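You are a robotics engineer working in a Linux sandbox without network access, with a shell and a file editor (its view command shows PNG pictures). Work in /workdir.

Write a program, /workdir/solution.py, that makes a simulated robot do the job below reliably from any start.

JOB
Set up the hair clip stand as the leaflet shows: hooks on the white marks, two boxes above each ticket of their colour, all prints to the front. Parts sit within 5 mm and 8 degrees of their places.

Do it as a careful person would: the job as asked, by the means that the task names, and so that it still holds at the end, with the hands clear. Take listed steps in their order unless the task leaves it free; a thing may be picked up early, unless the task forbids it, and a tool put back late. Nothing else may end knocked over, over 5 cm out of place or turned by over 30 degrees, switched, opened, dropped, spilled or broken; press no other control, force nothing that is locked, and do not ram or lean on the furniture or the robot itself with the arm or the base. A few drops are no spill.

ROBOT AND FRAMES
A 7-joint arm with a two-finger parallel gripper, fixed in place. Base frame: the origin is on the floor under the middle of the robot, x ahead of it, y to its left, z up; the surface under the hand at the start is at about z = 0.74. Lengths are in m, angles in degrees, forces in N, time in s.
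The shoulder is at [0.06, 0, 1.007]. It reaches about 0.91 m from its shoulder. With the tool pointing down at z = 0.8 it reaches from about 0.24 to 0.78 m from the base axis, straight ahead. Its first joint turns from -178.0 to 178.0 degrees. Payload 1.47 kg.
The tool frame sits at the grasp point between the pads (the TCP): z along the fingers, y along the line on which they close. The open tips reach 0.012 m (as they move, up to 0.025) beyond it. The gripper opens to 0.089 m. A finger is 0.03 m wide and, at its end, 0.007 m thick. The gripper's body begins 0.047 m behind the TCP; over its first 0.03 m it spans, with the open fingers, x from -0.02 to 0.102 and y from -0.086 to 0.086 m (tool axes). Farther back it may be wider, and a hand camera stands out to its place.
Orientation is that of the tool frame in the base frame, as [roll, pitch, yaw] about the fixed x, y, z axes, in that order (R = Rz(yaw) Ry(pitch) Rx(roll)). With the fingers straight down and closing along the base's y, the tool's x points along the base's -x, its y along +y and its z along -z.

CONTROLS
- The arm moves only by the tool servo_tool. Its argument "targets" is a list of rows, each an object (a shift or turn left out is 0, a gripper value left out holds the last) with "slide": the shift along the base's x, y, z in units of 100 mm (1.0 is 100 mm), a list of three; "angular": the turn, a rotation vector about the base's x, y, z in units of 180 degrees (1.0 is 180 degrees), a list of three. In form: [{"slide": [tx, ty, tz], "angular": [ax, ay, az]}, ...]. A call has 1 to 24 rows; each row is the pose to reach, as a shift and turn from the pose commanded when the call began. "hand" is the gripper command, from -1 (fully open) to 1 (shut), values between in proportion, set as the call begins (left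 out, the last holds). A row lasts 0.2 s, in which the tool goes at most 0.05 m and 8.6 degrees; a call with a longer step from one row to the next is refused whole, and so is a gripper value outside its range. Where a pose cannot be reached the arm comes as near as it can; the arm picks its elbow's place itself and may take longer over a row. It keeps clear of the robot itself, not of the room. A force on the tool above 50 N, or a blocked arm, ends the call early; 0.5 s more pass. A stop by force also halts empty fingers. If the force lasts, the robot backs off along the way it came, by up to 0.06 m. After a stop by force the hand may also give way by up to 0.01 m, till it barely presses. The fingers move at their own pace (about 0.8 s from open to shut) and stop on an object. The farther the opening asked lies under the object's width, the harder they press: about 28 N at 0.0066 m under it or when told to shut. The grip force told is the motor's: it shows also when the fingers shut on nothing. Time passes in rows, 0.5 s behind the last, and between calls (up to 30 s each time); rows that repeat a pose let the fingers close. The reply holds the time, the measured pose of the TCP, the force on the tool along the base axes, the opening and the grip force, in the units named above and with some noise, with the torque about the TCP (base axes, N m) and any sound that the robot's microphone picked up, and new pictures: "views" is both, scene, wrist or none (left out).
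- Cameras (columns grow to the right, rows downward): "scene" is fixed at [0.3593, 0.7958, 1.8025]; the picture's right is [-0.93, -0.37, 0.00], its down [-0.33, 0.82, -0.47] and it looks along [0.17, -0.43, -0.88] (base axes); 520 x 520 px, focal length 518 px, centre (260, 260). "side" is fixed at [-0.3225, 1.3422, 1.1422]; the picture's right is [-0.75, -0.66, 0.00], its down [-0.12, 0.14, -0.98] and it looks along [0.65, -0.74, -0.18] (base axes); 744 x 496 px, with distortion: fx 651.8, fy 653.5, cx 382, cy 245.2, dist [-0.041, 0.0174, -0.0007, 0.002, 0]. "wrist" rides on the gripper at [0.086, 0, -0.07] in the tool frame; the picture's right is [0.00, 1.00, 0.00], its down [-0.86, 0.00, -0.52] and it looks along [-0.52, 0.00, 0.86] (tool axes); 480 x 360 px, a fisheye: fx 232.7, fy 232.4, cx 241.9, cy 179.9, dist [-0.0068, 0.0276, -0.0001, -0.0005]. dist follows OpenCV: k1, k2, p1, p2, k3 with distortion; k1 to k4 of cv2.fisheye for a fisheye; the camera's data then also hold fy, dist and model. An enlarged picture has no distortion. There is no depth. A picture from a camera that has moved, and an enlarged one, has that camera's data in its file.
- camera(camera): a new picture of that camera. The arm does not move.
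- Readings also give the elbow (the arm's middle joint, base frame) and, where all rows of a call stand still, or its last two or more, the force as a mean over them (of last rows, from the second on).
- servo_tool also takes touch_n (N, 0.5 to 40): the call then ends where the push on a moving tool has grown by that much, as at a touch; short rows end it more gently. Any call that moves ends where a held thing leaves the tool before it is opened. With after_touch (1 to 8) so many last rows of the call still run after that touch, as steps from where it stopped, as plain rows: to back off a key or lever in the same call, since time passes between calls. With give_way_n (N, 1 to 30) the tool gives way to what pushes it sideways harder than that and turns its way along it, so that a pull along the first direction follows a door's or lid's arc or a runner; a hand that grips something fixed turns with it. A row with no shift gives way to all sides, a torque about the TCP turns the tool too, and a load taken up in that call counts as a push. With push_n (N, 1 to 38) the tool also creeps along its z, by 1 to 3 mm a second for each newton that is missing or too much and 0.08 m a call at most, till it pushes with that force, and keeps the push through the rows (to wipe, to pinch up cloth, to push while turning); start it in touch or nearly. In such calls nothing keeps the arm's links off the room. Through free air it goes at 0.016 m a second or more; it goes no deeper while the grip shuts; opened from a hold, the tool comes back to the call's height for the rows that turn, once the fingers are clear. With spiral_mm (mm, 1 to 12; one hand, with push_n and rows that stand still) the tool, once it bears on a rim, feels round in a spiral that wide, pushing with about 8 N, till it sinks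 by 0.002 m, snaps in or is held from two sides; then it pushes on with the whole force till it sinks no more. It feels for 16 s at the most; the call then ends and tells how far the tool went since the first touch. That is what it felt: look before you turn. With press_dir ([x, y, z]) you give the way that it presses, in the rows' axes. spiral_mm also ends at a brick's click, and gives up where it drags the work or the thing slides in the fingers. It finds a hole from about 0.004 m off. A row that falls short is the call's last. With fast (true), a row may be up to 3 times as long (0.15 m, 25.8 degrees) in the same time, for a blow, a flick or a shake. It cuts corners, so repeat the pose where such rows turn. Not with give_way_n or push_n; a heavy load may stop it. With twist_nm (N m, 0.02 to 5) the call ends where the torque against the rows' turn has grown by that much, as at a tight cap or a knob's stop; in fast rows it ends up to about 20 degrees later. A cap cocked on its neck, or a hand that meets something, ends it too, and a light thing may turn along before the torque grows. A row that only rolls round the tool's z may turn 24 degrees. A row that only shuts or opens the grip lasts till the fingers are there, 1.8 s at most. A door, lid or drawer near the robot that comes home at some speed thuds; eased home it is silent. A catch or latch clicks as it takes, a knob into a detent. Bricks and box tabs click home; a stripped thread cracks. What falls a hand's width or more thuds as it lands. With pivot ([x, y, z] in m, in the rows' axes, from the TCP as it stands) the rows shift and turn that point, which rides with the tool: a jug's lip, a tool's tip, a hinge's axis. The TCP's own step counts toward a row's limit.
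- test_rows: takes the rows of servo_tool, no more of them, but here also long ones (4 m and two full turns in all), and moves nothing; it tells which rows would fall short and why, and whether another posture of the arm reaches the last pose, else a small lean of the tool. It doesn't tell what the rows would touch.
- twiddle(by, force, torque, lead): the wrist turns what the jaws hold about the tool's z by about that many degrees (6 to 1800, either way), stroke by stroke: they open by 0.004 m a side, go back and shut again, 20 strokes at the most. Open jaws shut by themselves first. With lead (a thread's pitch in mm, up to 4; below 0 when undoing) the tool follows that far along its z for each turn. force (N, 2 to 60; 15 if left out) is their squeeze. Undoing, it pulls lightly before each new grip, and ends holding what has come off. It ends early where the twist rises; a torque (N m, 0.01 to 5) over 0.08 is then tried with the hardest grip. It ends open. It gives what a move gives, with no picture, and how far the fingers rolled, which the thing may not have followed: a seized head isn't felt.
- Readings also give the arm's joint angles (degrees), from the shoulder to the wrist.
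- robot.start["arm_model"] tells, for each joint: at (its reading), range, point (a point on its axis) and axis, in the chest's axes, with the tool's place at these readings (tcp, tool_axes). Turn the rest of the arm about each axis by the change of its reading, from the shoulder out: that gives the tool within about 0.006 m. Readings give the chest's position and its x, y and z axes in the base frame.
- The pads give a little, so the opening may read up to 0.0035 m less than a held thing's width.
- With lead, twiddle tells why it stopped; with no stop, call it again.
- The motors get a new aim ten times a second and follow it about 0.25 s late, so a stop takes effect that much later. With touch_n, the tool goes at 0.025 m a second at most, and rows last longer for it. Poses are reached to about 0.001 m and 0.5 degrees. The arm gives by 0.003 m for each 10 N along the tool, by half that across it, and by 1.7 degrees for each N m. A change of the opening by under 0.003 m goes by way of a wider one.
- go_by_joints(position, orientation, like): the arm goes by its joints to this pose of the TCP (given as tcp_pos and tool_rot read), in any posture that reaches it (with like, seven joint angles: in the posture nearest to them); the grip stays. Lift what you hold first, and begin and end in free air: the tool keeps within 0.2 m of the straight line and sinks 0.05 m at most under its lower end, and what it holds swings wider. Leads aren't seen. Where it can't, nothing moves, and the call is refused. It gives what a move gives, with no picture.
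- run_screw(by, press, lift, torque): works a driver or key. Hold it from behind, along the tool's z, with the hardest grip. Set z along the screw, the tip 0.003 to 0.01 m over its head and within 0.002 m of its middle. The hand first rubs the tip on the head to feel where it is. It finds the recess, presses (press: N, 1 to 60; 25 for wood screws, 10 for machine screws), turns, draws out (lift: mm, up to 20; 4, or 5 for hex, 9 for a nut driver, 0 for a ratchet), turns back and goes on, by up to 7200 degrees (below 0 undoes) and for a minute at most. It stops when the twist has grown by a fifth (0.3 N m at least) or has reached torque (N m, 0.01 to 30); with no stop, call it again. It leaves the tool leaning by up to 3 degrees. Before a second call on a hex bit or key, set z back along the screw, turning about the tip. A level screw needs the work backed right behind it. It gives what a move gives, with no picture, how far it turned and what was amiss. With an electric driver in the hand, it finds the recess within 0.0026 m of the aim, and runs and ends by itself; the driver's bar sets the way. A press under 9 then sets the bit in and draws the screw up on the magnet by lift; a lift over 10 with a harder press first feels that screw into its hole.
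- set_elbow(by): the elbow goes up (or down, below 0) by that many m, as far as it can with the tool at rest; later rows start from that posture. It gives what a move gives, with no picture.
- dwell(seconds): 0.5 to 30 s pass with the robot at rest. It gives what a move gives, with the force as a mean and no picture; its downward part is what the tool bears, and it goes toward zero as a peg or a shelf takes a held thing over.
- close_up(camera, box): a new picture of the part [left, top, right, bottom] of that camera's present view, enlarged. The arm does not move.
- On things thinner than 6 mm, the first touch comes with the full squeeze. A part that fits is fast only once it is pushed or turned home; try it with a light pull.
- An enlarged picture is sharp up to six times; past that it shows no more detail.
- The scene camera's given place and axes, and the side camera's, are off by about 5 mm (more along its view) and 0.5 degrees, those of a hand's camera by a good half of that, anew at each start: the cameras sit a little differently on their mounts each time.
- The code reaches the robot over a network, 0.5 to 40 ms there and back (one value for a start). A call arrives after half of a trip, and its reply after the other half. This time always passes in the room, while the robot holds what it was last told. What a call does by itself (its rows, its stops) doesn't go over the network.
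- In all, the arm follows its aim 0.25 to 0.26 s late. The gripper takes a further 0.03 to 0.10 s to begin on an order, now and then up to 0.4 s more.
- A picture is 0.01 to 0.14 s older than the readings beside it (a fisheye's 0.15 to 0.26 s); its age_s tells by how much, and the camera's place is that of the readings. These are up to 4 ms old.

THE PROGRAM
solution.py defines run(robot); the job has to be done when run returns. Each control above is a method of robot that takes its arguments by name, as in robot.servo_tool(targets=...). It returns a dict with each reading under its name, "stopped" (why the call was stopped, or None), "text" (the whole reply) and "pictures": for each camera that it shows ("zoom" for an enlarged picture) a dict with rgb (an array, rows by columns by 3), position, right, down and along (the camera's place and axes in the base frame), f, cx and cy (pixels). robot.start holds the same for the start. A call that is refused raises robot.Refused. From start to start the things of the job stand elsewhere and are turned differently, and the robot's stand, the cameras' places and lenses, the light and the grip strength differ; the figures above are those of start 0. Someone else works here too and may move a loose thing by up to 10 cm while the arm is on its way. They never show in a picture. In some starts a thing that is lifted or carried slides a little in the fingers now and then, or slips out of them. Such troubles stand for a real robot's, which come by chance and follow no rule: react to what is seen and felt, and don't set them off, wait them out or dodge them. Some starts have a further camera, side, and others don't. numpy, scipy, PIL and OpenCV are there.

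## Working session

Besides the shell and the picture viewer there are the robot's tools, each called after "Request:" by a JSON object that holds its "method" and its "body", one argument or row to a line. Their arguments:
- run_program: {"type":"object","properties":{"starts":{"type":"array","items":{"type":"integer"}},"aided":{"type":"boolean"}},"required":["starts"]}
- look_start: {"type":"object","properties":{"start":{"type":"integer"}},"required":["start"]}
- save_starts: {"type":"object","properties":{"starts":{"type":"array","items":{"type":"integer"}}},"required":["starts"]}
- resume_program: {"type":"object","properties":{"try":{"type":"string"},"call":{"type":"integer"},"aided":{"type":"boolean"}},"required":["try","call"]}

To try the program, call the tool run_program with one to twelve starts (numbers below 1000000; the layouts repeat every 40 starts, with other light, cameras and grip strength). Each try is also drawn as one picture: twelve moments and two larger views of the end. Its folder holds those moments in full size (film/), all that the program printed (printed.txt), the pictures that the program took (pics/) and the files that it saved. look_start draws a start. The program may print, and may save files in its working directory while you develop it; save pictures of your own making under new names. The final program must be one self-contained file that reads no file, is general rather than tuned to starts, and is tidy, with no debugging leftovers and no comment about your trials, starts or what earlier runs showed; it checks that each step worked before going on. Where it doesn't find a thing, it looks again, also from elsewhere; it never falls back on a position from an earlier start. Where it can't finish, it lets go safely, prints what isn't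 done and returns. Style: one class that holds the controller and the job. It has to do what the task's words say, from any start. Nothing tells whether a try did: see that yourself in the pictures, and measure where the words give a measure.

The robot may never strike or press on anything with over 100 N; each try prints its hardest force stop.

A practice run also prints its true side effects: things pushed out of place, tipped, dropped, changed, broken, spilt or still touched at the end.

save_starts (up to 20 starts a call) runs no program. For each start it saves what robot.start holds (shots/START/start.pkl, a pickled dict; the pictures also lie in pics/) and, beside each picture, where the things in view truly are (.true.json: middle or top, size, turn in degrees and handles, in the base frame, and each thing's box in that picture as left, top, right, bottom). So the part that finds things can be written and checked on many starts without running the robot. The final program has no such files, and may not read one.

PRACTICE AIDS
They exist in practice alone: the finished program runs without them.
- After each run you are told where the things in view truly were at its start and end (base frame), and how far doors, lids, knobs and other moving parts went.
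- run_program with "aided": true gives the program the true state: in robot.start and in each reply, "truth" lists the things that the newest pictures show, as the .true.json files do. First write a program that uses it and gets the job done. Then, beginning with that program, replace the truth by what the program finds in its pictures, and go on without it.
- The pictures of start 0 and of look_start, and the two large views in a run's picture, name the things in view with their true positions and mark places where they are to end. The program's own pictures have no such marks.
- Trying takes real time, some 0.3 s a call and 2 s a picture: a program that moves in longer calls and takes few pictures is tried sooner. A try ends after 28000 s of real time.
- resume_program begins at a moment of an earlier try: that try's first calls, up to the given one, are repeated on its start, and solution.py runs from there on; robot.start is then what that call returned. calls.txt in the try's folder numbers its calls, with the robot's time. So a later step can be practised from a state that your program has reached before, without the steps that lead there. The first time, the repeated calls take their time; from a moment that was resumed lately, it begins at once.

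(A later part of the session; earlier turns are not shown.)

```bash
cd /workdir; tail -c +29001 src/g_job.py | head -c 29500
```

```text
K_OFF, 30, 12, 0)]
            stops += [shift(z=share * lift) @ picks for share in (0.4, 1)]
            more, joints = self.rate(np.stack(stops, 1), hand_blocks(grips.opening), others)
            usable = np.isfinite(more)
            if usable.any():
                yield Record(least=least, grips=grips, chosen=batch[usable], costs=(costs + more)[usable],
                             joints=joints[usable])

    def plan(self, part, route, options=None):
        """The best grip with which the part can be both picked up and taken along the route."""
        best = None
        for batch in options or self.pick_options(part):
            if best and best.cost < batch.least:
                break
            grips = batch.grips
            costs = batch.costs + self.rate_route(part, grips.holds[batch.chosen], grips.width, route)[0]
            i = costs.argmin()
            if costs[i] < (best.cost if best else np.inf):
                best = Record(cost=costs[i], width=grips.width, opening=grips.opening, joints=batch.joints[i],
                              hold=grips.holds[batch.chosen[i]], reach=grips.reaches[batch.chosen[i]])
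        return best

    def resting_routes(self, part):
        """Routes to roomy places nearby for setting a part down: upright if it can be, at last as it is."""
        heights, lay = np.array([60, 25, SET_DOWN_GAP]), part.lay if part is self.held else part.pose
        for place in self.perches(lay) if part.kind == 'sign' else []:
            yield [shift(z=z) @ place for z in heights]
        reach = np.linalg.norm((self.bare - self.arm.shoulder)[:, :2], axis=1)
        costs = np.linalg.norm(self.bare - middle_of(part), axis=1) / 6 - np.minimum(self.free_radius, 150)
        usable = (self.free_radius > 35) & (reach > 300) & (reach < 680) & on_table(self.bare, self.table, 70)
        spots, around = spread_out(self.bare[usable][np.argsort(costs[usable])], 70), bodies_of(self.others(part))
        for rest in SET_DOWN[part.kind] + [lay]:
            rest = grounded(part.shape, rest)
            places = (shift(*spot) @ turn('z', yaw) @ rest for spot in spots for yaw in range(0, 360, 45))
            roomy = (place for place in places if clearance([place], part.shape.body, around)[0] > 25
                     and on_table(apply(place, part.shape.points), self.table, 35).all())
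            for place in itertools.islice(roomy, 56):
                yield [shift(z=z) @ place for z in heights]

    def perches(self, lay):
        """Places for the sign: in its holder, or flat across a raised thing, where a finger can get under its edge."""
        for holder, yaw in itertools.product(self.of_kind('sign holder'), (0, 180)):
            yield holder.pose @ turn('z', yaw) @ RESTS['sign'][0]
        shape = SHAPES['sign']
        flat = grounded(shape, turn('x', np.copysign(90, lay[2, 1])))
        for support in self.of_kind('carton') + self.of_kind('sign holder'):
            _, (length, width, height) = support.shape.blocks[0]
            around = bodies_of([part for part in self.others(support) if part.kind != 'sign'])
            for along, yaw in itertools.product(both_ways(0, 80), both_ways(90, 60, 120, 40, 140)[::-1]):
                place = support.pose @ turn('z', 90 * (width > length)) @ shift(along, 0, height) @ turn('z', yaw) @ flat
                if clearance([place], shape.body, around)[0] > 6:
                    yield place

    def free_shifts(self, part):
        """Level shifts along which a part can slide and stay on the table, the shortest first."""
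        shifts, around = [], bodies_of(self.others(part))
        for heading in range(0, 360, 20):
            line = np.outer(np.arange(0, 161, 5), turn('z', heading)[:3, 0])
            gaps = clearance([shift(x, y, 3) @ part.pose for x, y, _ in line], part.shape.body, around)
            free = np.cumprod(gaps > min(gaps[0], 2) - 1.5) * on_table(middle_of(part) + line, self.table, 40)
            shifts += [line[i] for i in (5, 10, 16, 23, 32) if free[i]]
        return sorted(shifts, key=np.linalg.norm)

    def plan_drag(self, part):
        """Where to press on a part, and the shift that brings it to where it is easy to grip."""
        (tools, costs), hand, start, best = presses(part), hand_blocks(0), part.pose, None
        costs += self.rate(np.stack([tools @ shift(z=-BACK_OFF), tools], 1), hand, self.obstacles())[0]
        chosen = np.argsort(costs)[:min(200, np.isfinite(costs).sum())]
        tools, costs = tools[chosen], costs[chosen]
        for move in self.free_shifts(part) if len(tools) else []:
            if best and best.cost < 10 + np.linalg.norm(move) / 8:
                break
            stops = [shift(*share * move) @ tools for share in np.linspace(0, 1, 6)]
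            stops = [stops[0] @ shift(z=-BACK_OFF), *stops, stops[-1] @ shift(z=-BACK_OFF)]
            more, joints = self.rate(np.stack(stops, 1), hand, self.obstacles(but=part))
            i = (costs + more).argmin()
            part.pose = shift(*move) @ start
            batch = np.isfinite(more[i]) and next(self.pick_options(part, spare=True), None)
            part.pose = start
            cost = batch.costs.min() + (costs + more)[i] / 2 + np.linalg.norm(move) / 25 if batch else np.inf
            if cost < (best.cost if best else np.inf):
                best = Record(cost=cost, pose=tools[i], joints=joints[i], move=move)
        return best

    # ------------------------------------------------------------ picking and placing

    def hover(self, part, route, spare):
        """Brings the open hand over a part, as a fresh look shows it, and returns the plan for its grasp."""
        for _ in range(4):
            plan, before = self.plan(part, route, self.pick_options(part, spare)), part.pose
            if not plan:
                raise RuntimeError(f'there is no way to grip the {part.kind}')
            self.set_opening(plan.opening)
            self.travel(part.pose @ plan.reach @ shift(z=-BACK_OFF), plan.joints)
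            views = self.look_closely(part)
            seen = self.refit(part, views, LEVEL) or self.refit(part, views, LEVEL, reaches=WIDE_REACHES)
            if part.kind == 'sign':
                # From above the sign shows only its edge, which tells too little of where its ends are.
                seen &= difference(before, part.pose)[0] < 7
                part.pose = part.pose @ shift(x=(invert(part.pose) @ before)[0, 3])
            if not seen:
                raise RuntimeError(f'the {part.kind} is not where it was')
            if difference(before, part.pose)[0] < 5 and (part.mounted or not self.turn_to_print(part, views)):
                return plan
        raise RuntimeError(f'the {part.kind} could not be measured')

    def pick(self, part, route, spare=False):
        """Grips a part in a way that suits the route, and lifts it."""
        plan = self.hover(part, route, spare)
        pose = part.pose @ plan.reach
        self.line_up(pose @ shift(z=-30))
        if self.slide([pose], touch=5) and difference(self.tool, pose)[0] > 2:
            raise RuntimeError(f'the fingers met something beside the {part.kind}')
        self.trim()
        self.set_opening(0)
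        askew = difference(plan.hold, plan.reach)[1] > 1
        if not max(plan.width - 4.5, plan.width / 2) < self.opening < (plan.opening - 4 if askew else plan.width + 3):
            raise RuntimeError(f'the fingers did not close on the {part.kind}')
        miss = (invert(self.aim) @ self.tool)[:3, 3] * [1, 0, 1]
        part.lay, lift = part.pose, self.lift_for(part)
        self.held, self.held_width, self.hold = part, plan.width, plan.hold @ shift(*miss)
        self.slide([shift(z=lift) @ self.aim], pace=12)

    def carry(self, route, above=0.0):
        """Takes the held part to the beginning of a route, or to a height above that."""
        (cost,), (joints,) = self.rate_route(self.held, self.hold[None], self.held_width, route)
        if not np.isfinite(cost):
            raise RuntimeError(f'the {self.held.kind} cannot be placed as it is held')
        pose = route[0] @ self.hold
        if above:
            joints = self.raised(joints, pose[2, 3] + above)
            pose = forward(self.arm, joints[None])[0][0]
        self.travel(pose, joints)

    def measure_held(self):
        """Finds out whether the held part has slid or turned between the pads; returns the pictures."""
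        part, across, views = self.held, self.tool[:3, 1], self.look_closely(self.held)
        level = unit(np.cross(across, [0, 0, 1]) + 1e-3 * self.tool[:3, 0])
        axes = np.transpose([level, across, np.cross(level, across)])
        fits = []
        for drop, part.pose in [(drop, shift(z=-drop) @ part.pose) for drop in DROPS[part.kind]]:
            fit_edges([part], views, HELD[part.kind], self.others(part), axes=axes)
            fits.append((part.support - drop / 200, part.pose))
            if part.support > 0.72:
                break
        merit, part.pose = max(fits, key=lambda fit: fit[0])
        if merit < 0.5 and not self.refit(part, views, SLIPPED[part.kind], 0.45, axes=axes, reaches=WIDE_REACHES):
            raise RuntimeError(f'the {part.kind} has shifted too far in the fingers')
        self.hold = invert(part.pose) @ self.tool
        return views

    def bring(self, step):
        """Takes the held part to the stand in two stages, looking at both after each."""
        for _ in range(3):
            self.carry(route_for(step, self.stand), above=130)
            views = self.measure_held()[:1]
            if self.turn_to_print(self.held, views):
                self.hold = invert(self.held.pose) @ self.tool
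                continue
            if self.refit(self.stand, views, LEVEL):
                self.carry(route_for(step, self.stand))
                if self.refit(self.stand, self.measure_held(), LEVEL):
                    return
            self.find_stand()
        raise RuntimeError('the stand could not be measured')

    def insert(self, route):
        """Takes the held part along a route into its place, feeling to the sides if it catches."""
        kind = self.held.kind
        for nudge in NUDGES[kind]:
            poses = [shift(*route[-1][:3, :3] @ nudge) @ pose @ self.hold for pose in route]
            if kind == 'box':
                poses[3:] = [pose @ self.hold for pose in route[3:]]
            self.line_up(poses[1])
            self.slide(poses[2:-1] + [shift(z=-1.5) @ poses[-1]], touch=4 if kind == 'box' else 7, pace=5)
            if difference(self.tool, poses[-1])[0] < NEAR_ENOUGH[kind]:
                return
            self.slide(poses[1:2], pace=5)
        self.slide(poses[:1], pace=5)
        raise RuntimeError(f'the {kind} did not go in')

    def release(self):
        self.held = None
        self.set_opening(self.held_width + 2 * RELEASE_GAP)
        self.slide([self.aim @ shift(z=-BACK_OFF)], pace=12)

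    def set_down(self, route):
        """Lowers the held part at the end of a route, till it rests or the fingers all but touch, and lets go."""
        self.carry(route)
        self.line_up(route[1] @ self.hold)
        pose = route[-1] @ self.hold
        room, = clearance([pose], hand_blocks(self.held_width + 2 * RELEASE_GAP), self.obstacles())
        self.slide([shift(z=-min(room - 1, 2 * SET_DOWN_GAP)) @ pose], touch=4, pace=5)
        self.release()

    def put_aside(self):
        """Sets the held part down wherever that can be done as it is held."""
        for route in self.resting_routes(self.held):
            if np.isfinite(self.rate_route(self.held, self.hold[None], self.held_width, route)[0][0]):
                return self.set_down(route)
        raise RuntimeError(f'there is no place to set the {self.held.kind} down')

    def let_go(self):
        """Lowers the held part where it is till it rests on something, and opens the hand."""
        self.slide([shift(z=TABLE_Z - self.aim[2, 3]) @ self.aim], touch=3, pace=8)
        self.release()

    def drag(self, part):
        """Draws a part that cannot be gripped as it lies out into the open, with the shut fingertips pressed on it."""
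        plan = self.plan_drag(part)
        if not plan:
            raise RuntimeError(f'there is no way to get at the {part.kind}')
        self.set_opening(0)
        self.travel(plan.pose @ shift(z=-BACK_OFF), plan.joints)
        if self.slide([plan.pose], touch=4) or not self.slide([shift(z=-2.5 * PRESS_GAP) @ plan.pose], touch=2, pace=3):
            raise RuntimeError(f'the {part.kind} is not where it was')
        self.slide([self.aim] * 3 + [shift(*plan.move) @ self.aim], pace=8, push_n=3, press_dir=[0, 0, -1])
        self.aim, part.pose = self.tool, shift(*plan.move) @ part.pose
        end = shift(*plan.move) @ plan.pose
        self.slide([end, end @ shift(z=-BACK_OFF)], touch=6)

    def regrip(self, part, route):
        """Moves a part that cannot be taken along the route as it lies to where it can, or else is easiest to grip."""
        start, options, choices = part.pose, list(self.pick_options(part, spare=True)), []
        asides = (aside for aside in self.resting_routes(part) if options and self.plan(part, aside, options))
        for aside in itertools.islice(asides, 16):
            part.pose = shift(z=-SET_DOWN_GAP) @ aside[-1]
            further = list(self.pick_options(part))
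            helps, part.pose = bool(further and self.plan(part, route, further)), start
            choices.append((np.inf if helps else sum(len(batch.chosen) for batch in further), aside))
            if helps:
                break
        if not choices:
            return self.drag(part)
        _, aside = max(choices, key=lambda choice: choice[0])
        self.pick(part, aside, spare=True)
        self.set_down(aside)

    # ------------------------------------------------------------ the job

    def choose(self, step, route):
        """The loose part to use for a step: one that went astray, else the easiest to take."""
        parts, choices = self.loose(step.kind, step.colour), []
        for part in [part for part in parts if part.astray and step.tries < 5] or parts:
            for part.pose in [part.pose @ symmetry for symmetry in SYMMETRIES.get(part.kind, [np.eye(4)])]:
                choices.append((getattr(self.plan(part, route), 'cost', np.inf), -part.pose[2, 2], part, part.pose))
        if not choices:
            raise RuntimeError(f'no {step.kind} was found')
        *_, part, part.pose = min(choices, key=lambda choice: choice[:2])
        return part

    def choose_swing(self, step):
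        """Where the arm hardly reaches a rod, has the box threaded on swung outward, with the hand leaning."""
        grips, costs = GRIPS['box'][0], {}
        for step.swing in both_ways(0, 4, 8, 12, 16):
            rated, _ = self.rate_route(None, grips.holds, grips.width, route_for(step, self.stand))
            costs[step.swing] = np.sort(rated + grips.costs)[5] + abs(step.swing) / 4
            if costs[0] < 5:
                break
        step.swing = min(costs, key=costs.get)

    def mount(self, step):
        """Fetches a loose part for a step and puts it in its place."""
        if step.kind == 'box':
            self.choose_swing(step)
        route = route_for(step, self.stand)
        for _ in range(5):
            self.search(step)
            part = self.in_work = self.choose(step, route)
            if self.plan(part, route):
                break
            self.regrip(part, route)
            self.forget_part()
        else:
            raise RuntimeError(f'the {step.kind} could not be set right')
        self.pick(part, route)
        self.bring(step)
        # From here on, even a part that slips may drop into its place; the inspection will tell.
        part.mounted, step.part = True, part
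        self.insert(route_for(step, self.stand))
        self.release()

    def adjust(self, step):
        """Shifts a part that is on the stand, but not quite in its place."""
        part, seat = step.part, self.stand.pose @ seat_of(step, self.stand)
        if part.kind != 'box' and misfit(step, self.stand)[1] > 4:
            part.mounted, part.astray, step.part = False, True, None
            return self.mount(step)
        if part.kind == 'hook':
            seat = shift(*seat[:3, 3] - part.pose[:3, 3]) @ part.pose
        route = [shift(z=3) @ seat, seat]
        self.in_work = part
        self.pick(part, route)
        try:
            self.slide(route[:1] @ self.hold, touch=7, pace=4)
            self.trim()
            self.slide(route[1:] @ self.hold, touch=7, pace=4)
        finally:
            self.release()

    def locate_mounted(self, step, views):
        """Fits a step's part to the views, and tells whether it is on the stand."""
        part, fits = step.part, []
        for number, part.pose in enumerate(likely_poses(step, self.stand)):
            fit_edges([part], views, MOUNTED[part.kind], self.others(part), axes=self.stand.pose[:3, :3],
                      reaches=(4, 3, 2, 1.5, 1, 1))
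            if number == 0 and part.support > 0.75:
                return True
            colour = colour_support(views[::2], part, self.parts) - 0.6 if part.kind == 'box' else 0
            if all(apart(part, other, 12) for other in self.of_kind(part.kind) if other is not part):
                fits.append((part.support + colour - 0.01 * number, part.pose))
        merit, part.pose = max(fits, key=lambda fit: fit[0], default=(0, part.pose))
        return merit > 0.55 or (part.kind != 'box' and self.refit(part, views, PLAY, 0.64, axes=self.stand.pose[:3, :3]))

    def inspect(self):
        """Measures what is on the stand, and strikes out the steps whose part is gone.

        Hooks and boxes show best from the stand's ends, the bar and the sign from its front.
        """
        hooked = any(step.part for step in self.steps if step.kind == 'hook')
        steps = [step for step in self.steps if step.part and not (step.kind == 'bar' and hooked)]
        for _ in range(2):
            target, views = apply(self.stand.pose, [0, np.mean(ROWS), 150]), []
            swings = [0, 90, 180] if any(step.kind in ('bar', 'sign') for step in steps) else [0, 180]
            for swing in swings[::1 if (self.tool[:3, 3] - target) @ self.stand.pose[:3, 0] < 0 else -1]:
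                views.append(self.look_at(target, yaw_of(self.stand.pose) + swing, 36, 280))
                views.append(self.zoom(views[-1], apply(self.stand.pose, INSPECTED)))
            if self.refit(self.stand, views, LEVEL):
                break
            self.find_stand()
        else:
            raise RuntimeError('the stand could not be measured')
        self.read_colours(views[::2])
        for step in steps:
            if (step.base and not step.base.part) or not self.locate_mounted(step, views):
                print(f'the {step.name} is not on the stand')
                self.parts.remove(step.part)
                step.part, step.trail, step.pointed = None, [middle_of(step.part)], self.stand.pose[:3, 0]
        if hooked and not any(step.part for step in self.steps if step.kind == 'hook'):
            self.inspect()

    def forget_part(self):
        """Notes where the part in work was last, or was being carried, so that it is looked for there."""
        part, self.in_work = self.in_work, None
        ends = middle_of(part), apply(part.came_from, part.shape.middle)
        self.step.trail = list(np.linspace(*ends, 2 + int(np.linalg.norm(np.subtract(*ends)) / 250)))
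        self.step.pointed = part.pose[:3, 0]
        self.parts.remove(part)

    def free_hand(self):
        """Gets the hand empty and away from the part in work."""
        if self.held:
            self.held.mounted, self.step.part = False, None
            self.put_aside()
        elif self.in_work:
            self.set_opening(max(self.opening, 30))
            self.slide([self.aim @ shift(z=-BACK_OFF)], touch=6)

    def recover(self):
        """Frees the hand after a mishap; a loose part that was in work has to be found anew."""
        for action in (self.free_hand, self.free_hand, self.let_go):
            try:
                action()
            except Exception as trouble:
                print(trouble)
            if not self.held:
                break
        if self.in_work and not self.in_work.mounted and not self.held:
            self.forget_part()

    def attempt(self, action, *arguments):
        """Does an action, and clears up after it if it goes wrong."""
        try:
            action(*arguments)
        except Exception as trouble:
            print(trouble)
            self.recover()
        self.in_work = None

    def next_step(self):
        """The first step that needs work and has tries left; none once a part cannot be mounted."""
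        for step in self.steps:
            if not step.part:
                return step if step.tries < 6 else None
            along, up, turned = misfit(step, self.stand)
            hemmed = any(other.part for other in self.steps if step in (other.base, other.behind))
            askew = turned > 6.5 if step.kind == 'box' else up > 4
            slid = step.kind in ('hook', 'box') and abs(along) > (3.5 if hemmed else 2.2)
            if step.tries < 6 and (askew or slid):
                return step

    def run(self):
        for radius, height in SWEEPS:
            if not self.steps:
                self.attempt(self.survey, radius, height)
        while not self.held and self.next_step():
            self.step = self.next_step()
            self.step.tries += 1
            self.attempt(self.adjust if self.step.part else self.mount, self.step)
            self.attempt(self.inspect)
        self.report()

    def report(self):
        if not self.steps:
            print('Nothing is done: the stand was not found.')
        for step in self.steps:
            along, up, turned = misfit(step, self.stand) if step.part else [np.inf] * 3
            if np.hypot(along, up) > 5 or turned > 8:
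                print(f'Not done: the {step.name} is not in its place.')
```

```bash
cd /workdir; cat src/c_vision.py src/d_fit.py src/e_fallen.py
```

```text
# ---------------------------------------------------------------- pictures

def read_view(picture):
    """A picture with its camera's given pose and lens."""
    given = shift(*np.multiply(picture['position'], 1000))
    axes = np.transpose([picture['right'], picture['down'], picture['along']])
    given[:3, :3] = Rotation.from_matrix(axes).as_matrix()
    return Record(rgb=picture['rgb'], given=given, camera=given,
                  focal=np.array([picture['f'], picture.get('fy', picture['f'])]),
                  centre=np.array([picture['cx'], picture['cy']]) - 0.5,
                  fisheye=picture['dist'] if picture.get('model') == 'fisheye' else None)


def to_pixels(view, local):
    """Pixels of points given in the camera's axes."""
    if view.fisheye is None:
        return local[..., :2] / np.maximum(local[..., 2:], 1e-3) * view.focal + view.centre
    radius = np.maximum(np.hypot(local[..., :1], local[..., 1:2]), 1e-6)
    angle = np.minimum(np.arctan2(radius, local[..., 2:]), 1.5)
    bent = angle * np.polyval(np.r_[view.fisheye[::-1], 1], angle ** 2)
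    return local[..., :2] * bent / radius * view.focal + view.centre


def project(view, points):
    return to_pixels(view, apply(invert(view.camera), points))


def sample(image, pixels):
    """An image's values at a grid of pixels; zero outside it."""
    return cv2.remap(image, pixels.astype(np.float32), None, cv2.INTER_LINEAR)


def large_patches(mask, least_area):
    _, labels, stats, _ = cv2.connectedComponentsWithStats(mask.astype(np.uint8))
    return mask & (stats[labels, cv2.CC_STAT_AREA] > least_area)


def table_pixels(rgb):
    """The large green patches of a picture."""
    red, green, blue = np.log(cv2.GaussianBlur(rgb, (0, 0), 2).astype(np.float32) + 6).transpose(2, 0, 1)
    return large_patches((2 * green - red - blue > 0.2) & (green > red - 0.03), 0.015 * red.size)


# ---------------------------------------------------------------- measuring by edges

def in_picture(view, points):
    """Which points the view shows, unless a part hides them: in the frame and clear of the hand."""
    pixels, size = project(view, points), np.array(view.rgb.shape[1::-1])
    local, tool = apply(invert(view.camera), points), invert(view.tool)
    hand = hand_blocks(view.opening)[np.r_[0, 5:13]] + np.array([[-2.5], [2.5]])
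    return ((pixels > 4).all(1) & (pixels < size - 5).all(1) & (unit(local)[:, 2] > 0.52)
            & ~hidden(apply(tool, points), apply(tool, view.camera[:3, 3]), hand))


def in_sight(view, points, parts):
    """Which points the view shows, with these parts in the way."""
    seen = in_picture(view, points)
    for part in parts:
        back = invert(part.pose)
        seen[seen] = ~hidden(apply(back, points[seen]), apply(back, view.camera[:3, 3]), part.shape.blocks)
    return seen


def outline(view, part):
    """A part's edge points and their directions in the base frame, as the view sees them."""
    points, tangents = apply(part.pose, part.shape.points), part.shape.tangents @ part.pose[:3, :3].T
    return points + unit(np.cross(tangents, points - view.camera[:3, 3])) * part.shape.radii[:, None], tangents


def edges_in_sight(view, part, parts):
    """Which of a part's edge points the view shows; lines on its front or back do not show at a graze."""
    points = outline(view, part)[0]
    grazed = np.abs(unit(points - view.camera[:3, 3]) @ part.pose[:3, 1]) < 0.25
    return in_sight(view, points, parts) & ~(grazed & part.shape.on_face)


def nearest_edges(view, pixels, normals, reach):
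    """Offsets along the normals to the likeliest edges within reach, and their contrasts."""
    if not hasattr(view, 'smooth'):
        view.smooth = cv2.GaussianBlur(np.sqrt(view.rgb.astype(np.float32) + 4), (0, 0), 0.7)
    offsets = np.arange(-np.ceil(reach) - 1, np.ceil(reach) + 1.1, 0.5)
    along = normals[:, ::-1] * [-1, 1]
    profile = sum(sample(view.smooth, (pixels + side * along)[:, None] + offsets[:, None] * normals[:, None])
                  for side in (-1.5, 0, 1.5)) / 3
    slope, offsets = np.linalg.norm(profile[:, 2:] - profile[:, :-2], axis=2), offsets[2:-2]
    before, here, after = slope[:, :-2], slope[:, 1:-1], slope[:, 2:]
    merit = ((here >= before) & (here > after)) * np.sqrt(here) * np.exp(-(offsets / reach) ** 2)
    best = np.arange(len(pixels)), merit.argmax(1)
    bend = np.minimum(before[best] - 2 * here[best] + after[best], -1e-6)
    between = np.clip(0.25 * (before[best] - after[best]) / bend, -0.25, 0.25)
    return offsets[best[1]] + between, here[best] * (merit[best] > 0)


def match_edges(view, part, seen, reach):
    """Matches the seen edge points to the picture, searching `reach` mm to each side."""
    points, tangents = (array[seen] for array in outline(view, part))
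    local = apply(invert(view.camera), points)
    pixels = to_pixels(view, local)
    rates = np.stack([to_pixels(view, local + 0.1 * axis) - pixels for axis in np.eye(3)], 2) / 0.1
    along = np.einsum('nij,nj->ni', rates, tangents @ view.camera[:3, :3])
    normals = unit(along)[:, ::-1] * [-1, 1]
    rates = np.einsum('ni,nij->nj', normals, rates)
    scale = np.linalg.norm(rates, axis=1)
    offsets, contrast = nearest_edges(view, pixels, normals, np.clip(reach * np.median(scale), 2, 25))
    keep = np.linalg.norm(along, axis=1) > 0.25 * scale
    return Record(points=points[keep], local=local[keep], rates=rates[keep], scale=scale[keep],
                  offsets=offsets[keep], contrast=contrast[keep])


def fit_edges(parts, views, slack, others=(), axes=np.eye(3), mount_slack=None, reaches=(5, 4, 3, 2, 1.5, 1, 1)):
    """Moves the parts till their edges lie on the pictures' edges.

    slack tells how far off a part may be along and about the axes (mm, degrees). With
    mount_slack, the camera's place on the hand is fitted too and its change is returned.
    Each part gets `support`, the share of its visible edges found, and `seen`, their number.
    """
    to_radians = np.r_[1, 1, 1, np.radians([1, 1, 1])]
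    spread = np.r_[np.tile(slack * to_radians, len(parts)), (mount_slack or [1e-6] * 6) * to_radians]
    total, mount, seen = np.zeros(len(spread)), np.eye(4), {}
    for number, reach in enumerate(reaches):
        rows, offsets, weights, widths = [], [], [], []
        for (i, part), (j, view) in itertools.product(enumerate(parts), enumerate(views)):
            if number % 3 == 0:
                seen[i, j] = edges_in_sight(view, part, [*parts, *others])
            if seen[i, j].sum() < 3:
                continue
            match = match_edges(view, part, seen[i, j], reach)
            pull, row = match.rates @ view.camera[:3, :3].T, np.zeros((len(match.offsets), len(spread)))
            row[:, 6 * i:6 * i + 6] = np.hstack([pull @ axes, np.cross(match.points - middle_of(part), pull) @ axes])
            row[:, -6:] = -np.hstack([match.rates, np.cross(match.local, match.rates)])
            rows.append(row)
            offsets.append(match.offsets)
            weights.append(np.clip(match.contrast / 0.4, 0, 1) * (match.contrast > 0.08))
            widths.append(np.maximum(0.6, 0.25 * reach * match.scale))
        if not rows:
            break
        rows, offsets, weights, widths = map(np.concatenate, (rows, offsets, weights, widths))
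        step = np.zeros(len(spread))
        for softening in (3, 2, 1, 1):
            weighted = rows.T * (0.3 * weights / (widths ** 2 + ((offsets - rows @ step) / softening) ** 2))
            step = np.linalg.solve(weighted @ rows + np.diag(spread ** -2), weighted @ offsets - total / spread ** 2)
        total += step
        for part, own in zip(parts, step.reshape(-1, 6)):
            middle = middle_of(part)
            part.pose = shift(*middle) @ from_step(np.r_[axes @ own[:3], axes @ own[3:]]) @ shift(*-middle) @ part.pose
        mount = mount @ from_step(step[-6:])
        for view in views:
            view.camera = view.camera @ from_step(step[-6:])
    for part in parts:
        part.support, part.seen = edge_support(part, views, [*parts, *others])
    return mount


def edge_support(part, views, parts):
    """The share of a part's visible edges that the pictures show in place, and their number."""
    found = []
    for view in views:
        seen = edges_in_sight(view, part, parts)
        if seen.sum() >= 3:
            match = match_edges(view, part, seen, 1)
            found += list((match.contrast > 0.12) & (np.abs(match.offsets) < np.maximum(0.9, 0.5 * match.scale)))
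    return (np.mean(found) if found else 0.0), len(found)


# ---------------------------------------------------------------- finding what has fallen

def grey_map(view, size, darker=False):
    """How much each pixel looks like a grey thing, smaller than the size, that stands out from its ground."""
    sharp, ground = (np.log(image + np.float32(8)) for image in (view.rgb, cv2.medianBlur(view.rgb, size)))
    contrast = (ground - sharp).mean(2) / 0.25 if darker else np.linalg.norm(sharp - ground, axis=2) / 0.15
    return np.clip(contrast - 0.6, 0, 1) * (view.colours['white'] + view.colours['black'])


def part_map(view, kind, colour):
    """How much each pixel looks like a part of this kind."""
    if kind == 'hook':
        return cv2.dilate(grey_map(view, 35), np.ones((3, 3)))
    found = np.maximum(grey_map(view, 81, True), view.colours['black']) if kind == 'bar' else view.colours[colour or kind]
    return cv2.morphologyEx(found, cv2.MORPH_CLOSE, np.ones((9, 9)))


def over_table(view, corners):
    """1 where a view looks toward the table, 0 where it looks past it."""
    rim = np.concatenate([np.linspace(a, b, 30) for a, b in zip(corners, np.roll(corners, -1, axis=0))])
    pixels = project(view, np.c_[rim, np.full(len(rim), TABLE_Z)])
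    return cv2.fillPoly(np.zeros(view.rgb.shape[:2], np.float32), [pixels.astype(np.int32)], 1)


def hull(views, kind, colour, grid, table, obstacles):
    """For a grid of points, how well each fits being in, and being out of, a part of this kind."""
    rows, total, count, least = grid.reshape(len(grid), -1, 3), 0, 0, 1
    for view in views:
        pixels = project(view, rows)
        visible = sample(open_pixels(view) * over_table(view, table), pixels)
        shown = visible * sample(part_map(view, kind, colour), pixels)
        total, count, least = total + shown, count + visible, np.minimum(least, shown + 1 - visible)
    least *= count > 1.5
    within = (total / np.maximum(count, 0.8 * len(views))) ** 2 + 0.5 * least
    likely = within > 0.15
    gaps = distance_to(rows[likely], obstacles).min(-1)
    within[likely] = np.where(gaps > 0, within[likely] * np.clip(2 - gaps / 50, 0, 1), -0.5)
    return [np.pad(volume.reshape(grid.shape[:3]), 1) for volume in (within, -least)]


def shell(shape, random, count=70):
    """Points just in, and points a little out of, a shape's edges."""
    chosen = random.choice(np.nonzero(~shape.on_face)[0], count)
    points, ways = shape.points[chosen], unit(random.normal(size=(count, 60, 3)))
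    room = distance_to(points[:, None] + 6 * ways, solids(np.eye(4), shape.body)).min(-1)
    outward = ways[np.arange(count), room.argmax(1)]
    return points - 2.5 * outward * (shape.radii[chosen] == 0)[:, None], points + 6 * outward


def turned_about(pivots, turns, shifts):
    poses = np.tile(np.eye(4), (len(pivots), 1, 1))
    poses[:, :3, :3], poses[:, :3, 3] = turns.as_matrix(), pivots + shifts - turns.apply(pivots)
    return poses


def crowding(places, scores):
    """For each place, how many better ones lie in the same small cell."""
    cells = (places // 30) @ [1, 1e3, 1e6]
    order = np.lexsort((-scores, cells))
    ranks = np.empty(len(order))
    ranks[order] = np.arange(len(order)) - np.searchsorted(cells[order], cells[order])
    return ranks


def tumbled(views, kind, colour, centre, table, obstacles, count=24):
    """Likely poses of a part that may lie any way up: many random poses climb toward its hull."""
    shape, random = SHAPES[kind], np.random.default_rng(0)
    step, radius = {'hook': (3, 190), 'box': (4, 230)}.get(kind, (4, 280))
    low, high = np.r_[centre[:2] - radius, TABLE_Z - 2 * step], np.r_[centre[:2] + radius, TABLE_Z + 200]
    grid = np.stack(np.meshgrid(*(np.arange(a, b, step) for a, b in zip(low, high)), indexing='ij'), -1)
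    cores = obstacles[0], np.maximum(obstacles[1] - 1, 0.5)
    within, without = hull(views, kind, colour, grid, table, cores)
    inner, outer = shell(shape, random)

    def scores(poses):
        total = 0
        for volume, points in ((within, inner), (without, outer)):
            cells = (poses[:, :3, :3] @ points.T + poses[:, :3, 3:] - low[:, None]) / step + 1.5
            total += volume.take(np.ravel_multi_index(cells.astype(int).transpose(1, 0, 2), volume.shape, 'clip'))
        return total.mean(1)

    weights = np.maximum(within[1:-1, 1:-1, 1:-1].ravel().astype(float), 1e-3) ** 5
    seeds = grid.reshape(-1, 3)[random.choice(len(weights), 20000, p=weights / weights.sum())]
    pivots = random.choice(inner, len(seeds))
    poses = turned_about(pivots, Rotation.from_quat(random.normal(size=(len(seeds), 4))), seeds - pivots)
    best, levers = scores(poses), np.sqrt(inner.var(0).sum() - inner.var(0))
    for size in np.geomspace(10, 1.2, 150):
        ranks = crowding(poses[:, :3, :3] @ shape.middle + poses[:, :3, 3], best)
        keep = np.argsort(0.002 * ranks - best)[:max(1500, int(0.92 * len(best)))]
        poses, best = poses[keep], best[keep]
        shifts, turns = size * random.normal(size=(2, len(poses), 3)) * (random.random((2, len(poses), 3)) < 0.5)
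        trials = poses @ turned_about(random.choice(inner, len(poses)), Rotation.from_rotvec(turns / levers), shifts)
        merits = scores(trials)
        poses[merits > best], best = trials[merits > best], np.maximum(merits, best)
    parts, places = [], poses[:, :3, :3] @ inner.T + poses[:, :3, 3:]
    best[np.abs(clearance(poses, shape.body, obstacles, 12)) > 9] = 0
    merits = best.copy()
    while len(parts) < count and merits.max() > 0.15:
        i = merits.argmax()
        parts.append(new_part(kind, poses[i], colour))
        parts[-1].score = best[i]
        distances = np.linalg.norm(places - places[i], axis=1).mean(1)
        merits *= np.select([distances < 7, distances < 40], [0, 0.95], 1)
    return parts
```

```bash
cd /workdir; cat src/e_find.py; cat src/z_run.py; cat build.sh
```

```text
# ---------------------------------------------------------------- finding by colours

# Each colour as log(red / green), log(blue / green) and log(brightness), against the table's.
PALETTE = [('table', 0.02, 0.0, -0.1), ('white', 0.17, 0.17, 0.45), ('black', 0.1, 0.17, -1.2),
           ('brown', 0.45, -0.17, -0.35), ('red', 0.66, -0.08, 0.1), ('orange', 0.7, -0.48, 0.0),
           ('purple', 0.45, 0.66, -0.1), ('pink', 0.76, 0.4, 0.1), ('magenta', 1.15, 0.6, -0.2)]
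BOX_COLOURS = ('pink', 'purple', 'orange')


def colour_maps(rgb, usual_table):
    """For each colour, how well each pixel matches it (0 to 1), judged against the table nearby."""
    logs = np.log(cv2.GaussianBlur(rgb, (0, 0), 0.7).astype(np.float32) + 4)
    table = table_pixels(rgb)
    typical = np.median(logs[table], axis=0) if table.mean() > 0.03 else np.log(np.float32(usual_table) + 4)
    weight = cv2.erode(table.astype(np.float32), np.ones((7, 7)))[..., None]
    nearby = cv2.blur(cv2.blur(np.dstack([(logs - typical) * weight, weight]), (71, 71)), (71, 71))
    logs = logs - typical - nearby[..., :3] / (nearby[..., 3:] + 0.05)
    red, blue, light = logs[..., 0] - logs[..., 1], logs[..., 2] - logs[..., 1], logs.mean(2)
    misses = np.array([np.sqrt((red - r) ** 2 + (blue - b) ** 2 + 0.06 * (light - l) ** 2) for _, r, b, l in PALETTE])
    shares = np.exp((misses.min(0) - misses) / 0.04)
    maps = dict(zip([name for name, *_ in PALETTE], shares / shares.sum(0)))
    maps['sign'] = maps['magenta'] + maps['pink'] + maps['red'] + 0.8 * maps['white']
    return maps


def open_pixels(view, covered=()):
    """1 where the view shows the room, 0 on the hand, on the covered parts and off the lens."""
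    rows, columns = np.indices(view.rgb.shape[:2])
    mask = np.ones(rows.shape, np.float32)
    if view.fisheye is not None:
        mask[np.hypot(columns - view.centre[0], rows - view.centre[1]) > 1.04 * view.focal[0]] = 0
    grid = np.array(list(itertools.product(np.linspace(0, 1, 5), repeat=3)))
    bodies = [(view.tool, hand_blocks(view.opening)[np.r_[0, 5:13]])] + [(p.pose, p.shape.blocks) for p in covered]
    for pose, blocks in bodies:
        for low, high in blocks:
            local = apply(invert(view.camera) @ pose, low - 2 + grid * (high - low + 4))
            if (local[:, 2] > 5).any():
                pixels = np.clip(to_pixels(view, local[local[:, 2] > 5]), -5000, 5000).astype(np.int32)
                cv2.fillConvexPoly(mask, cv2.convexHull(pixels), 0)
    return mask


def colour_template(shape, rest, colour, gap):
    """Pairs of points just in and just out of a resting part, on a few levels: (point, (colour, within))."""
    random = np.random.default_rng(0)
    pieces = [(own, random.uniform(low, high, (800, 3))) for (low, high), own in zip(shape.blocks, shape.colours) if own]
    pieces += [('white', a + random.uniform(size=(800, 1)) * (b - a)) for a, b, _ in shape.rods]
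    pieces = [(colour if own == 'own' else own, apply(rest, points)) for own, points in pieces]
    heights = np.concatenate([points[:, 2] for _, points in pieces])
    top, spacing = heights.max() - 1, max(3, np.ptp(heights) / 8)
    widths = np.array([np.linalg.norm(np.ptp(points[:, :2], axis=0)) for _, points in pieces])
    template, solid = [], shape.body if shape.rods else shape.blocks
    for (own, points), width in zip(pieces, widths):
        points[:, 2] = np.maximum(top - np.round((top - points[:, 2]) / spacing) * spacing, heights.min() + 3)
        around = points + unit(random.normal(size=points.shape) * [1, 1, 0]) * random.uniform(gap, 3 * gap, (800, 1))
        valid = (inside(apply(invert(rest), points), solid, 1.5).any(1)
                 & ~inside(apply(invert(rest), around), solid, gap).any(1))
        for i in np.nonzero(valid)[0][:round(90 * width / widths.sum())]:
            template += [(points[i], (own, True)), (around[i], (own, False))]
    return template


def colour_evidence(views, grid, keys):
    """For each (colour, within), how well the grid's points fit being in or out of such a thing.

    A point through which any view shows bare table is empty.
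    """
    pixels = [project(view, grid) for view in views]
    visible = np.array([sample(view.open, at) for view, at in zip(views, pixels)])

    def shown(colour):
        return visible * np.array([sample(view.colours[colour], at) for view, at in zip(views, pixels)])

    empty, count = shown('table').max(0), np.maximum(visible.sum(0), 1)
    return {(colour, within): shown(colour).sum(0) / count - 0.5 * empty if within
            else 0.5 * empty - (shown(colour) + 1 - visible).min(0) for colour, within in keys}


def colour_search(views, template, centre, radius, step, yaws, count, allowed):
    """The best few (score, pose) for a template, turned and set at allowed places about the centre."""
    points = np.array([point for point, _ in template])
    half, rim = int(radius / step), int(np.hypot(points[:, 0], points[:, 1]).max() / step) + 2
    size, ticks = 2 * half + 1, np.arange(-half - rim, half + rim + 1) * step
    grid = np.dstack(np.meshgrid(centre[0] + ticks, centre[1] + ticks, [0], indexing='ij'))
    evidence = {z: colour_evidence(views, grid + [0, 0, z], {key for point, key in template if point[2] == z})
                for z in np.unique(points[:, 2])}
    layers = [evidence[point[2]][key] for point, key in template]
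    places = grid[rim:-rim, rim:-rim]
    scores = np.tile(np.where(allowed(places + [0, 0, TABLE_Z]), 0, -9).astype(np.float32), (len(yaws), 1, 1))
    for score, yaw in zip(scores, yaws):
        cells = np.round(apply(turn('z', yaw), points)[:, :2] / step).astype(int) + rim
        for (i, j), layer in zip(cells, layers):
            cv2.scaleAdd(layer[i:i + size, j:j + size], 2 / len(layers), score, score)
    found = []
    for _ in range(count):
        k, i, j = np.unravel_index(scores.argmax(), scores.shape)
        found.append((scores[k, i, j], shift(*places[i, j]) @ turn('z', yaws[k])))
        alike, span = np.abs((yaws - yaws[k] + 180) % 360 - 180) < 30, int(24 / step)
        scores[alike, max(0, i - span):i + span + 1, max(0, j - span):j + span + 1] = -9
    return found


def candidates(views, kind, colour, rest, centre, radius, allowed, count):
    """Likely places of a part that rests in the given way, each with its colour `score`."""
    shape, step = SHAPES[kind], min(radius / 60 + 1, 4 if kind == 'hook' else 8)
    rest = shift(*-apply(rest, shape.middle)[:2], TABLE_Z) @ rest
    coarse, fine = (colour_template(shape, rest, colour, gap) for gap in (max(4, step), 4))
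    parts = []
    for score, pose in colour_search(views, coarse, centre, radius, step, np.arange(0, 360, 4), count, allowed):
        if score > 0.1:
            yaws = yaw_of(pose) + np.arange(-8, 8.1, 1)
            (score, pose), = colour_search(views, fine, pose[:2, 3], 14, 2, yaws, 1, allowed)
            parts.append(new_part(kind, pose @ rest, colour))
            parts[-1].score = score
    return parts


def bare_table(views):
    """Points at which the views show nothing but the table top, and the free radius about each."""
    ticks = np.arange(-1200, 1201, 10.0)
    grid = np.dstack(np.meshgrid(ticks, ticks, [TABLE_Z], indexing='ij'))
    green = colour_evidence(views, grid, [('table', True)])['table', True] > 0.3
    green = large_patches(cv2.erode(green.astype(np.uint8), np.ones((3, 3))) > 0, 100)
    return grid[green], 10 * cv2.distanceTransform(green.astype(np.uint8), cv2.DIST_L2, 5)[green]


def on_table(points, corners, margin):
    """Which points lie over the table, at least the margin in from its edge."""
    inward = unit(np.roll(corners, -1, axis=0) - corners)[:, ::-1] * [-1, 1]
    return (points[..., :2] @ inward.T - (corners * inward).sum(1) > margin).all(-1)


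def bodies_of(parts):
    """The parts' collision blocks as obstacles."""
    return tuple(map(np.concatenate, zip(*[solids(part.pose, part.shape.body) for part in parts])))


def colour_support(views, part, parts):
    """The share of a box's visible top and sides that has its colour, or that colour's shades."""
    rim = [(x, y, z) for y in (-5, 5) for x, z in
           [(x, 72.3) for x in range(-24, 25, 6)] + [(x, z) for x in (-28.3, 28.3) for z in range(6, 70, 10)]]
    points, shares = apply(part.pose, rim), []
    for view in views:
        seen = in_sight(view, points, parts)
        if seen.any():
            coloured = sum(view.colours[colour] for colour in (part.colour, 'brown', 'red'))
            shares += list(sample(coloured, project(view, points[seen])[None])[0])
    return np.mean(shares) if shares else 0.0


def patch(x0, x1, y, z0, z1):
    return np.array(list(itertools.product(np.linspace(x0, x1, 35), [y], np.linspace(z0, z1, 9))))


def face_pixels(view, part, points, parts):
    """The pixels of points on a part's front or back, if the view shows most of them and not at a graze."""
    points = apply(part.pose, points)
    seen = in_sight(view, points, parts) & (np.abs(unit(view.camera[:3, 3] - points) @ part.pose[:3, 1]) > 0.3)
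    return project(view, points[seen])[None] if seen.mean() > 0.5 else None


def saturation(view, pixels):
    colours = np.log(sample(view.rgb, pixels)[0] + 4.0)
    return np.ptp(colours, axis=1).mean()


def print_evidence(views, part, parts):
    """Above zero where the views show a part's print on the front of its model, below where on the back.

    A box has a pale window under its title on its front only, and the sign is coloured on its front only.
    """
    evidence = 0.0
    for view, side in itertools.product(views, (-1, 1)):
        if part.kind == 'box':
            window, title = (face_pixels(view, part, patch(-21, 21, 8.3 * side, *zone), parts)
                             for zone in ((41, 54), (59, 70)))
            if window is not None and title is not None:
                evidence -= side * (0.72 - saturation(view, window) / saturation(view, title))
        elif part.kind == 'sign':
            face = face_pixels(view, part, patch(-120, 120, 2.3 * side, 25, 58), parts)
            if face is not None:
                evidence -= side * (saturation(view, face) - 0.45)
    return evidence


def apart(a, b, distance=22):
    return np.linalg.norm(middle_of(a) - middle_of(b)) > distance


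HOLDERS = {'bar': 'bar holder', 'hook': 'hook holder', 'box': 'carton', 'sign': 'sign holder'}
STOCK = {'bar': Counter([None]), 'hook': Counter([None] * 3), 'box': Counter(BOX_COLOURS * 2), 'sign': Counter([None])}

# How parts stand in or beside their holders, and how they can be set down, the best way first;
# a hook that is let go 25 degrees off a face tips onto it.
RESTS = {'bar': [shift(z=13)], 'box': [shift(z=4)], 'sign': [shift(z=4)],
         'hook': [shift(z=z) @ turn('x', tilt) for z, tilt in ((49, 0), (38, 17), (29, 12), (29, -5))]}
SET_DOWN = {'bar': [np.eye(4)], 'box': [np.eye(4)], 'sign': [],
            'hook': [turn('x', 10) @ turn('y', roll) for roll in (0, 25, -25, 90, -90, 115, -115)] + [turn('x', -90)]}
FLOORS = {'carton': 4, 'stand': 10}
SYMMETRIES = {'bar': [np.eye(4)] + [turn(axis, 180) for axis in 'xyz']}

# What close pictures show of a part that is really there: the share of its edges, and that plus its colour score.
SURE = {'bar': (0.67, 1.05), 'hook': (0.63, 1.3), 'box': (0.62, 1.3), 'sign': (0.78, 1.3)}

# Arcs from which the table is surveyed: radius and height.
SWEEPS = ((440, 400), (360, 460), (500, 380), (440, 400))

# How far off a part may be, along and about three axes.
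LEVEL = [5, 5, 0.02, 0.005, 0.005, 3]
STANDING = [5, 5, 1.5, 0.2, 0.2, 3]
LOOSE = [4, 4, 4, 6, 6, 4]
TUMBLED = [5, 5, 5, 8, 8, 8]
PLAY = [2, 2, 2, 2, 1, 1]
MOUNTED = {'bar': [2, 0.02, 0.8, 2, 0.2, 0.02], 'hook': [3, 1, 1.5, 3, 0.5, 0.5],
           'box': [1.5, 3, 1.5, 1.5, 1.5, 3], 'sign': [2, 0.5, 0.3, 1, 0.2, 0.2]}
HELD = {'bar': [3, 0.1, 5, 0.1, 3, 0.1], 'hook': [0.3, 0.1, 5, 0.1, 0.2, 0.1], 'box': [0.3, 0.1, 5, 0.1, 0.2, 0.1],
        'sign': [0.02, 0.1, 0.02, 0.1, 0.02, 0.1]}
SLIPPED = dict.fromkeys(HELD, [8, 0.1, 10, 0.1, 10, 0.1]) | {'sign': [0.5, 0.1, 10, 0.1, 10, 0.1]}
DROPS = {'bar': (0, 5, 10), 'hook': (0, 5, 10), 'box': (0, 5, 10, 15, 20, 25), 'sign': (0,)}
WIDE_REACHES = (12, 9, 7, 5, 3, 2, 1.5, 1, 1)




def run(robot):
    HairClipStand(robot).run()
#!/bin/bash
cd /workdir
if [ "$1" = final ]; then cat src/[a-y]_*.py src/z_run.py > solution.py
else cat src/[a-y]_*.py dev/overlay.py $1 > solution.py
 sed -i "s/^def say(\*a): .*/OUT=open('trace.txt','w')\ndef say(*a): print(f'[{Dev.now:.0f}]',*a,file=OUT,flush=True)/" solution.py
fi
python3 -c "import time;t=time.time();exec(open('solution.py').read());print('load',round(time.time()-t,1))"; rm -rf ov trace.txt
```

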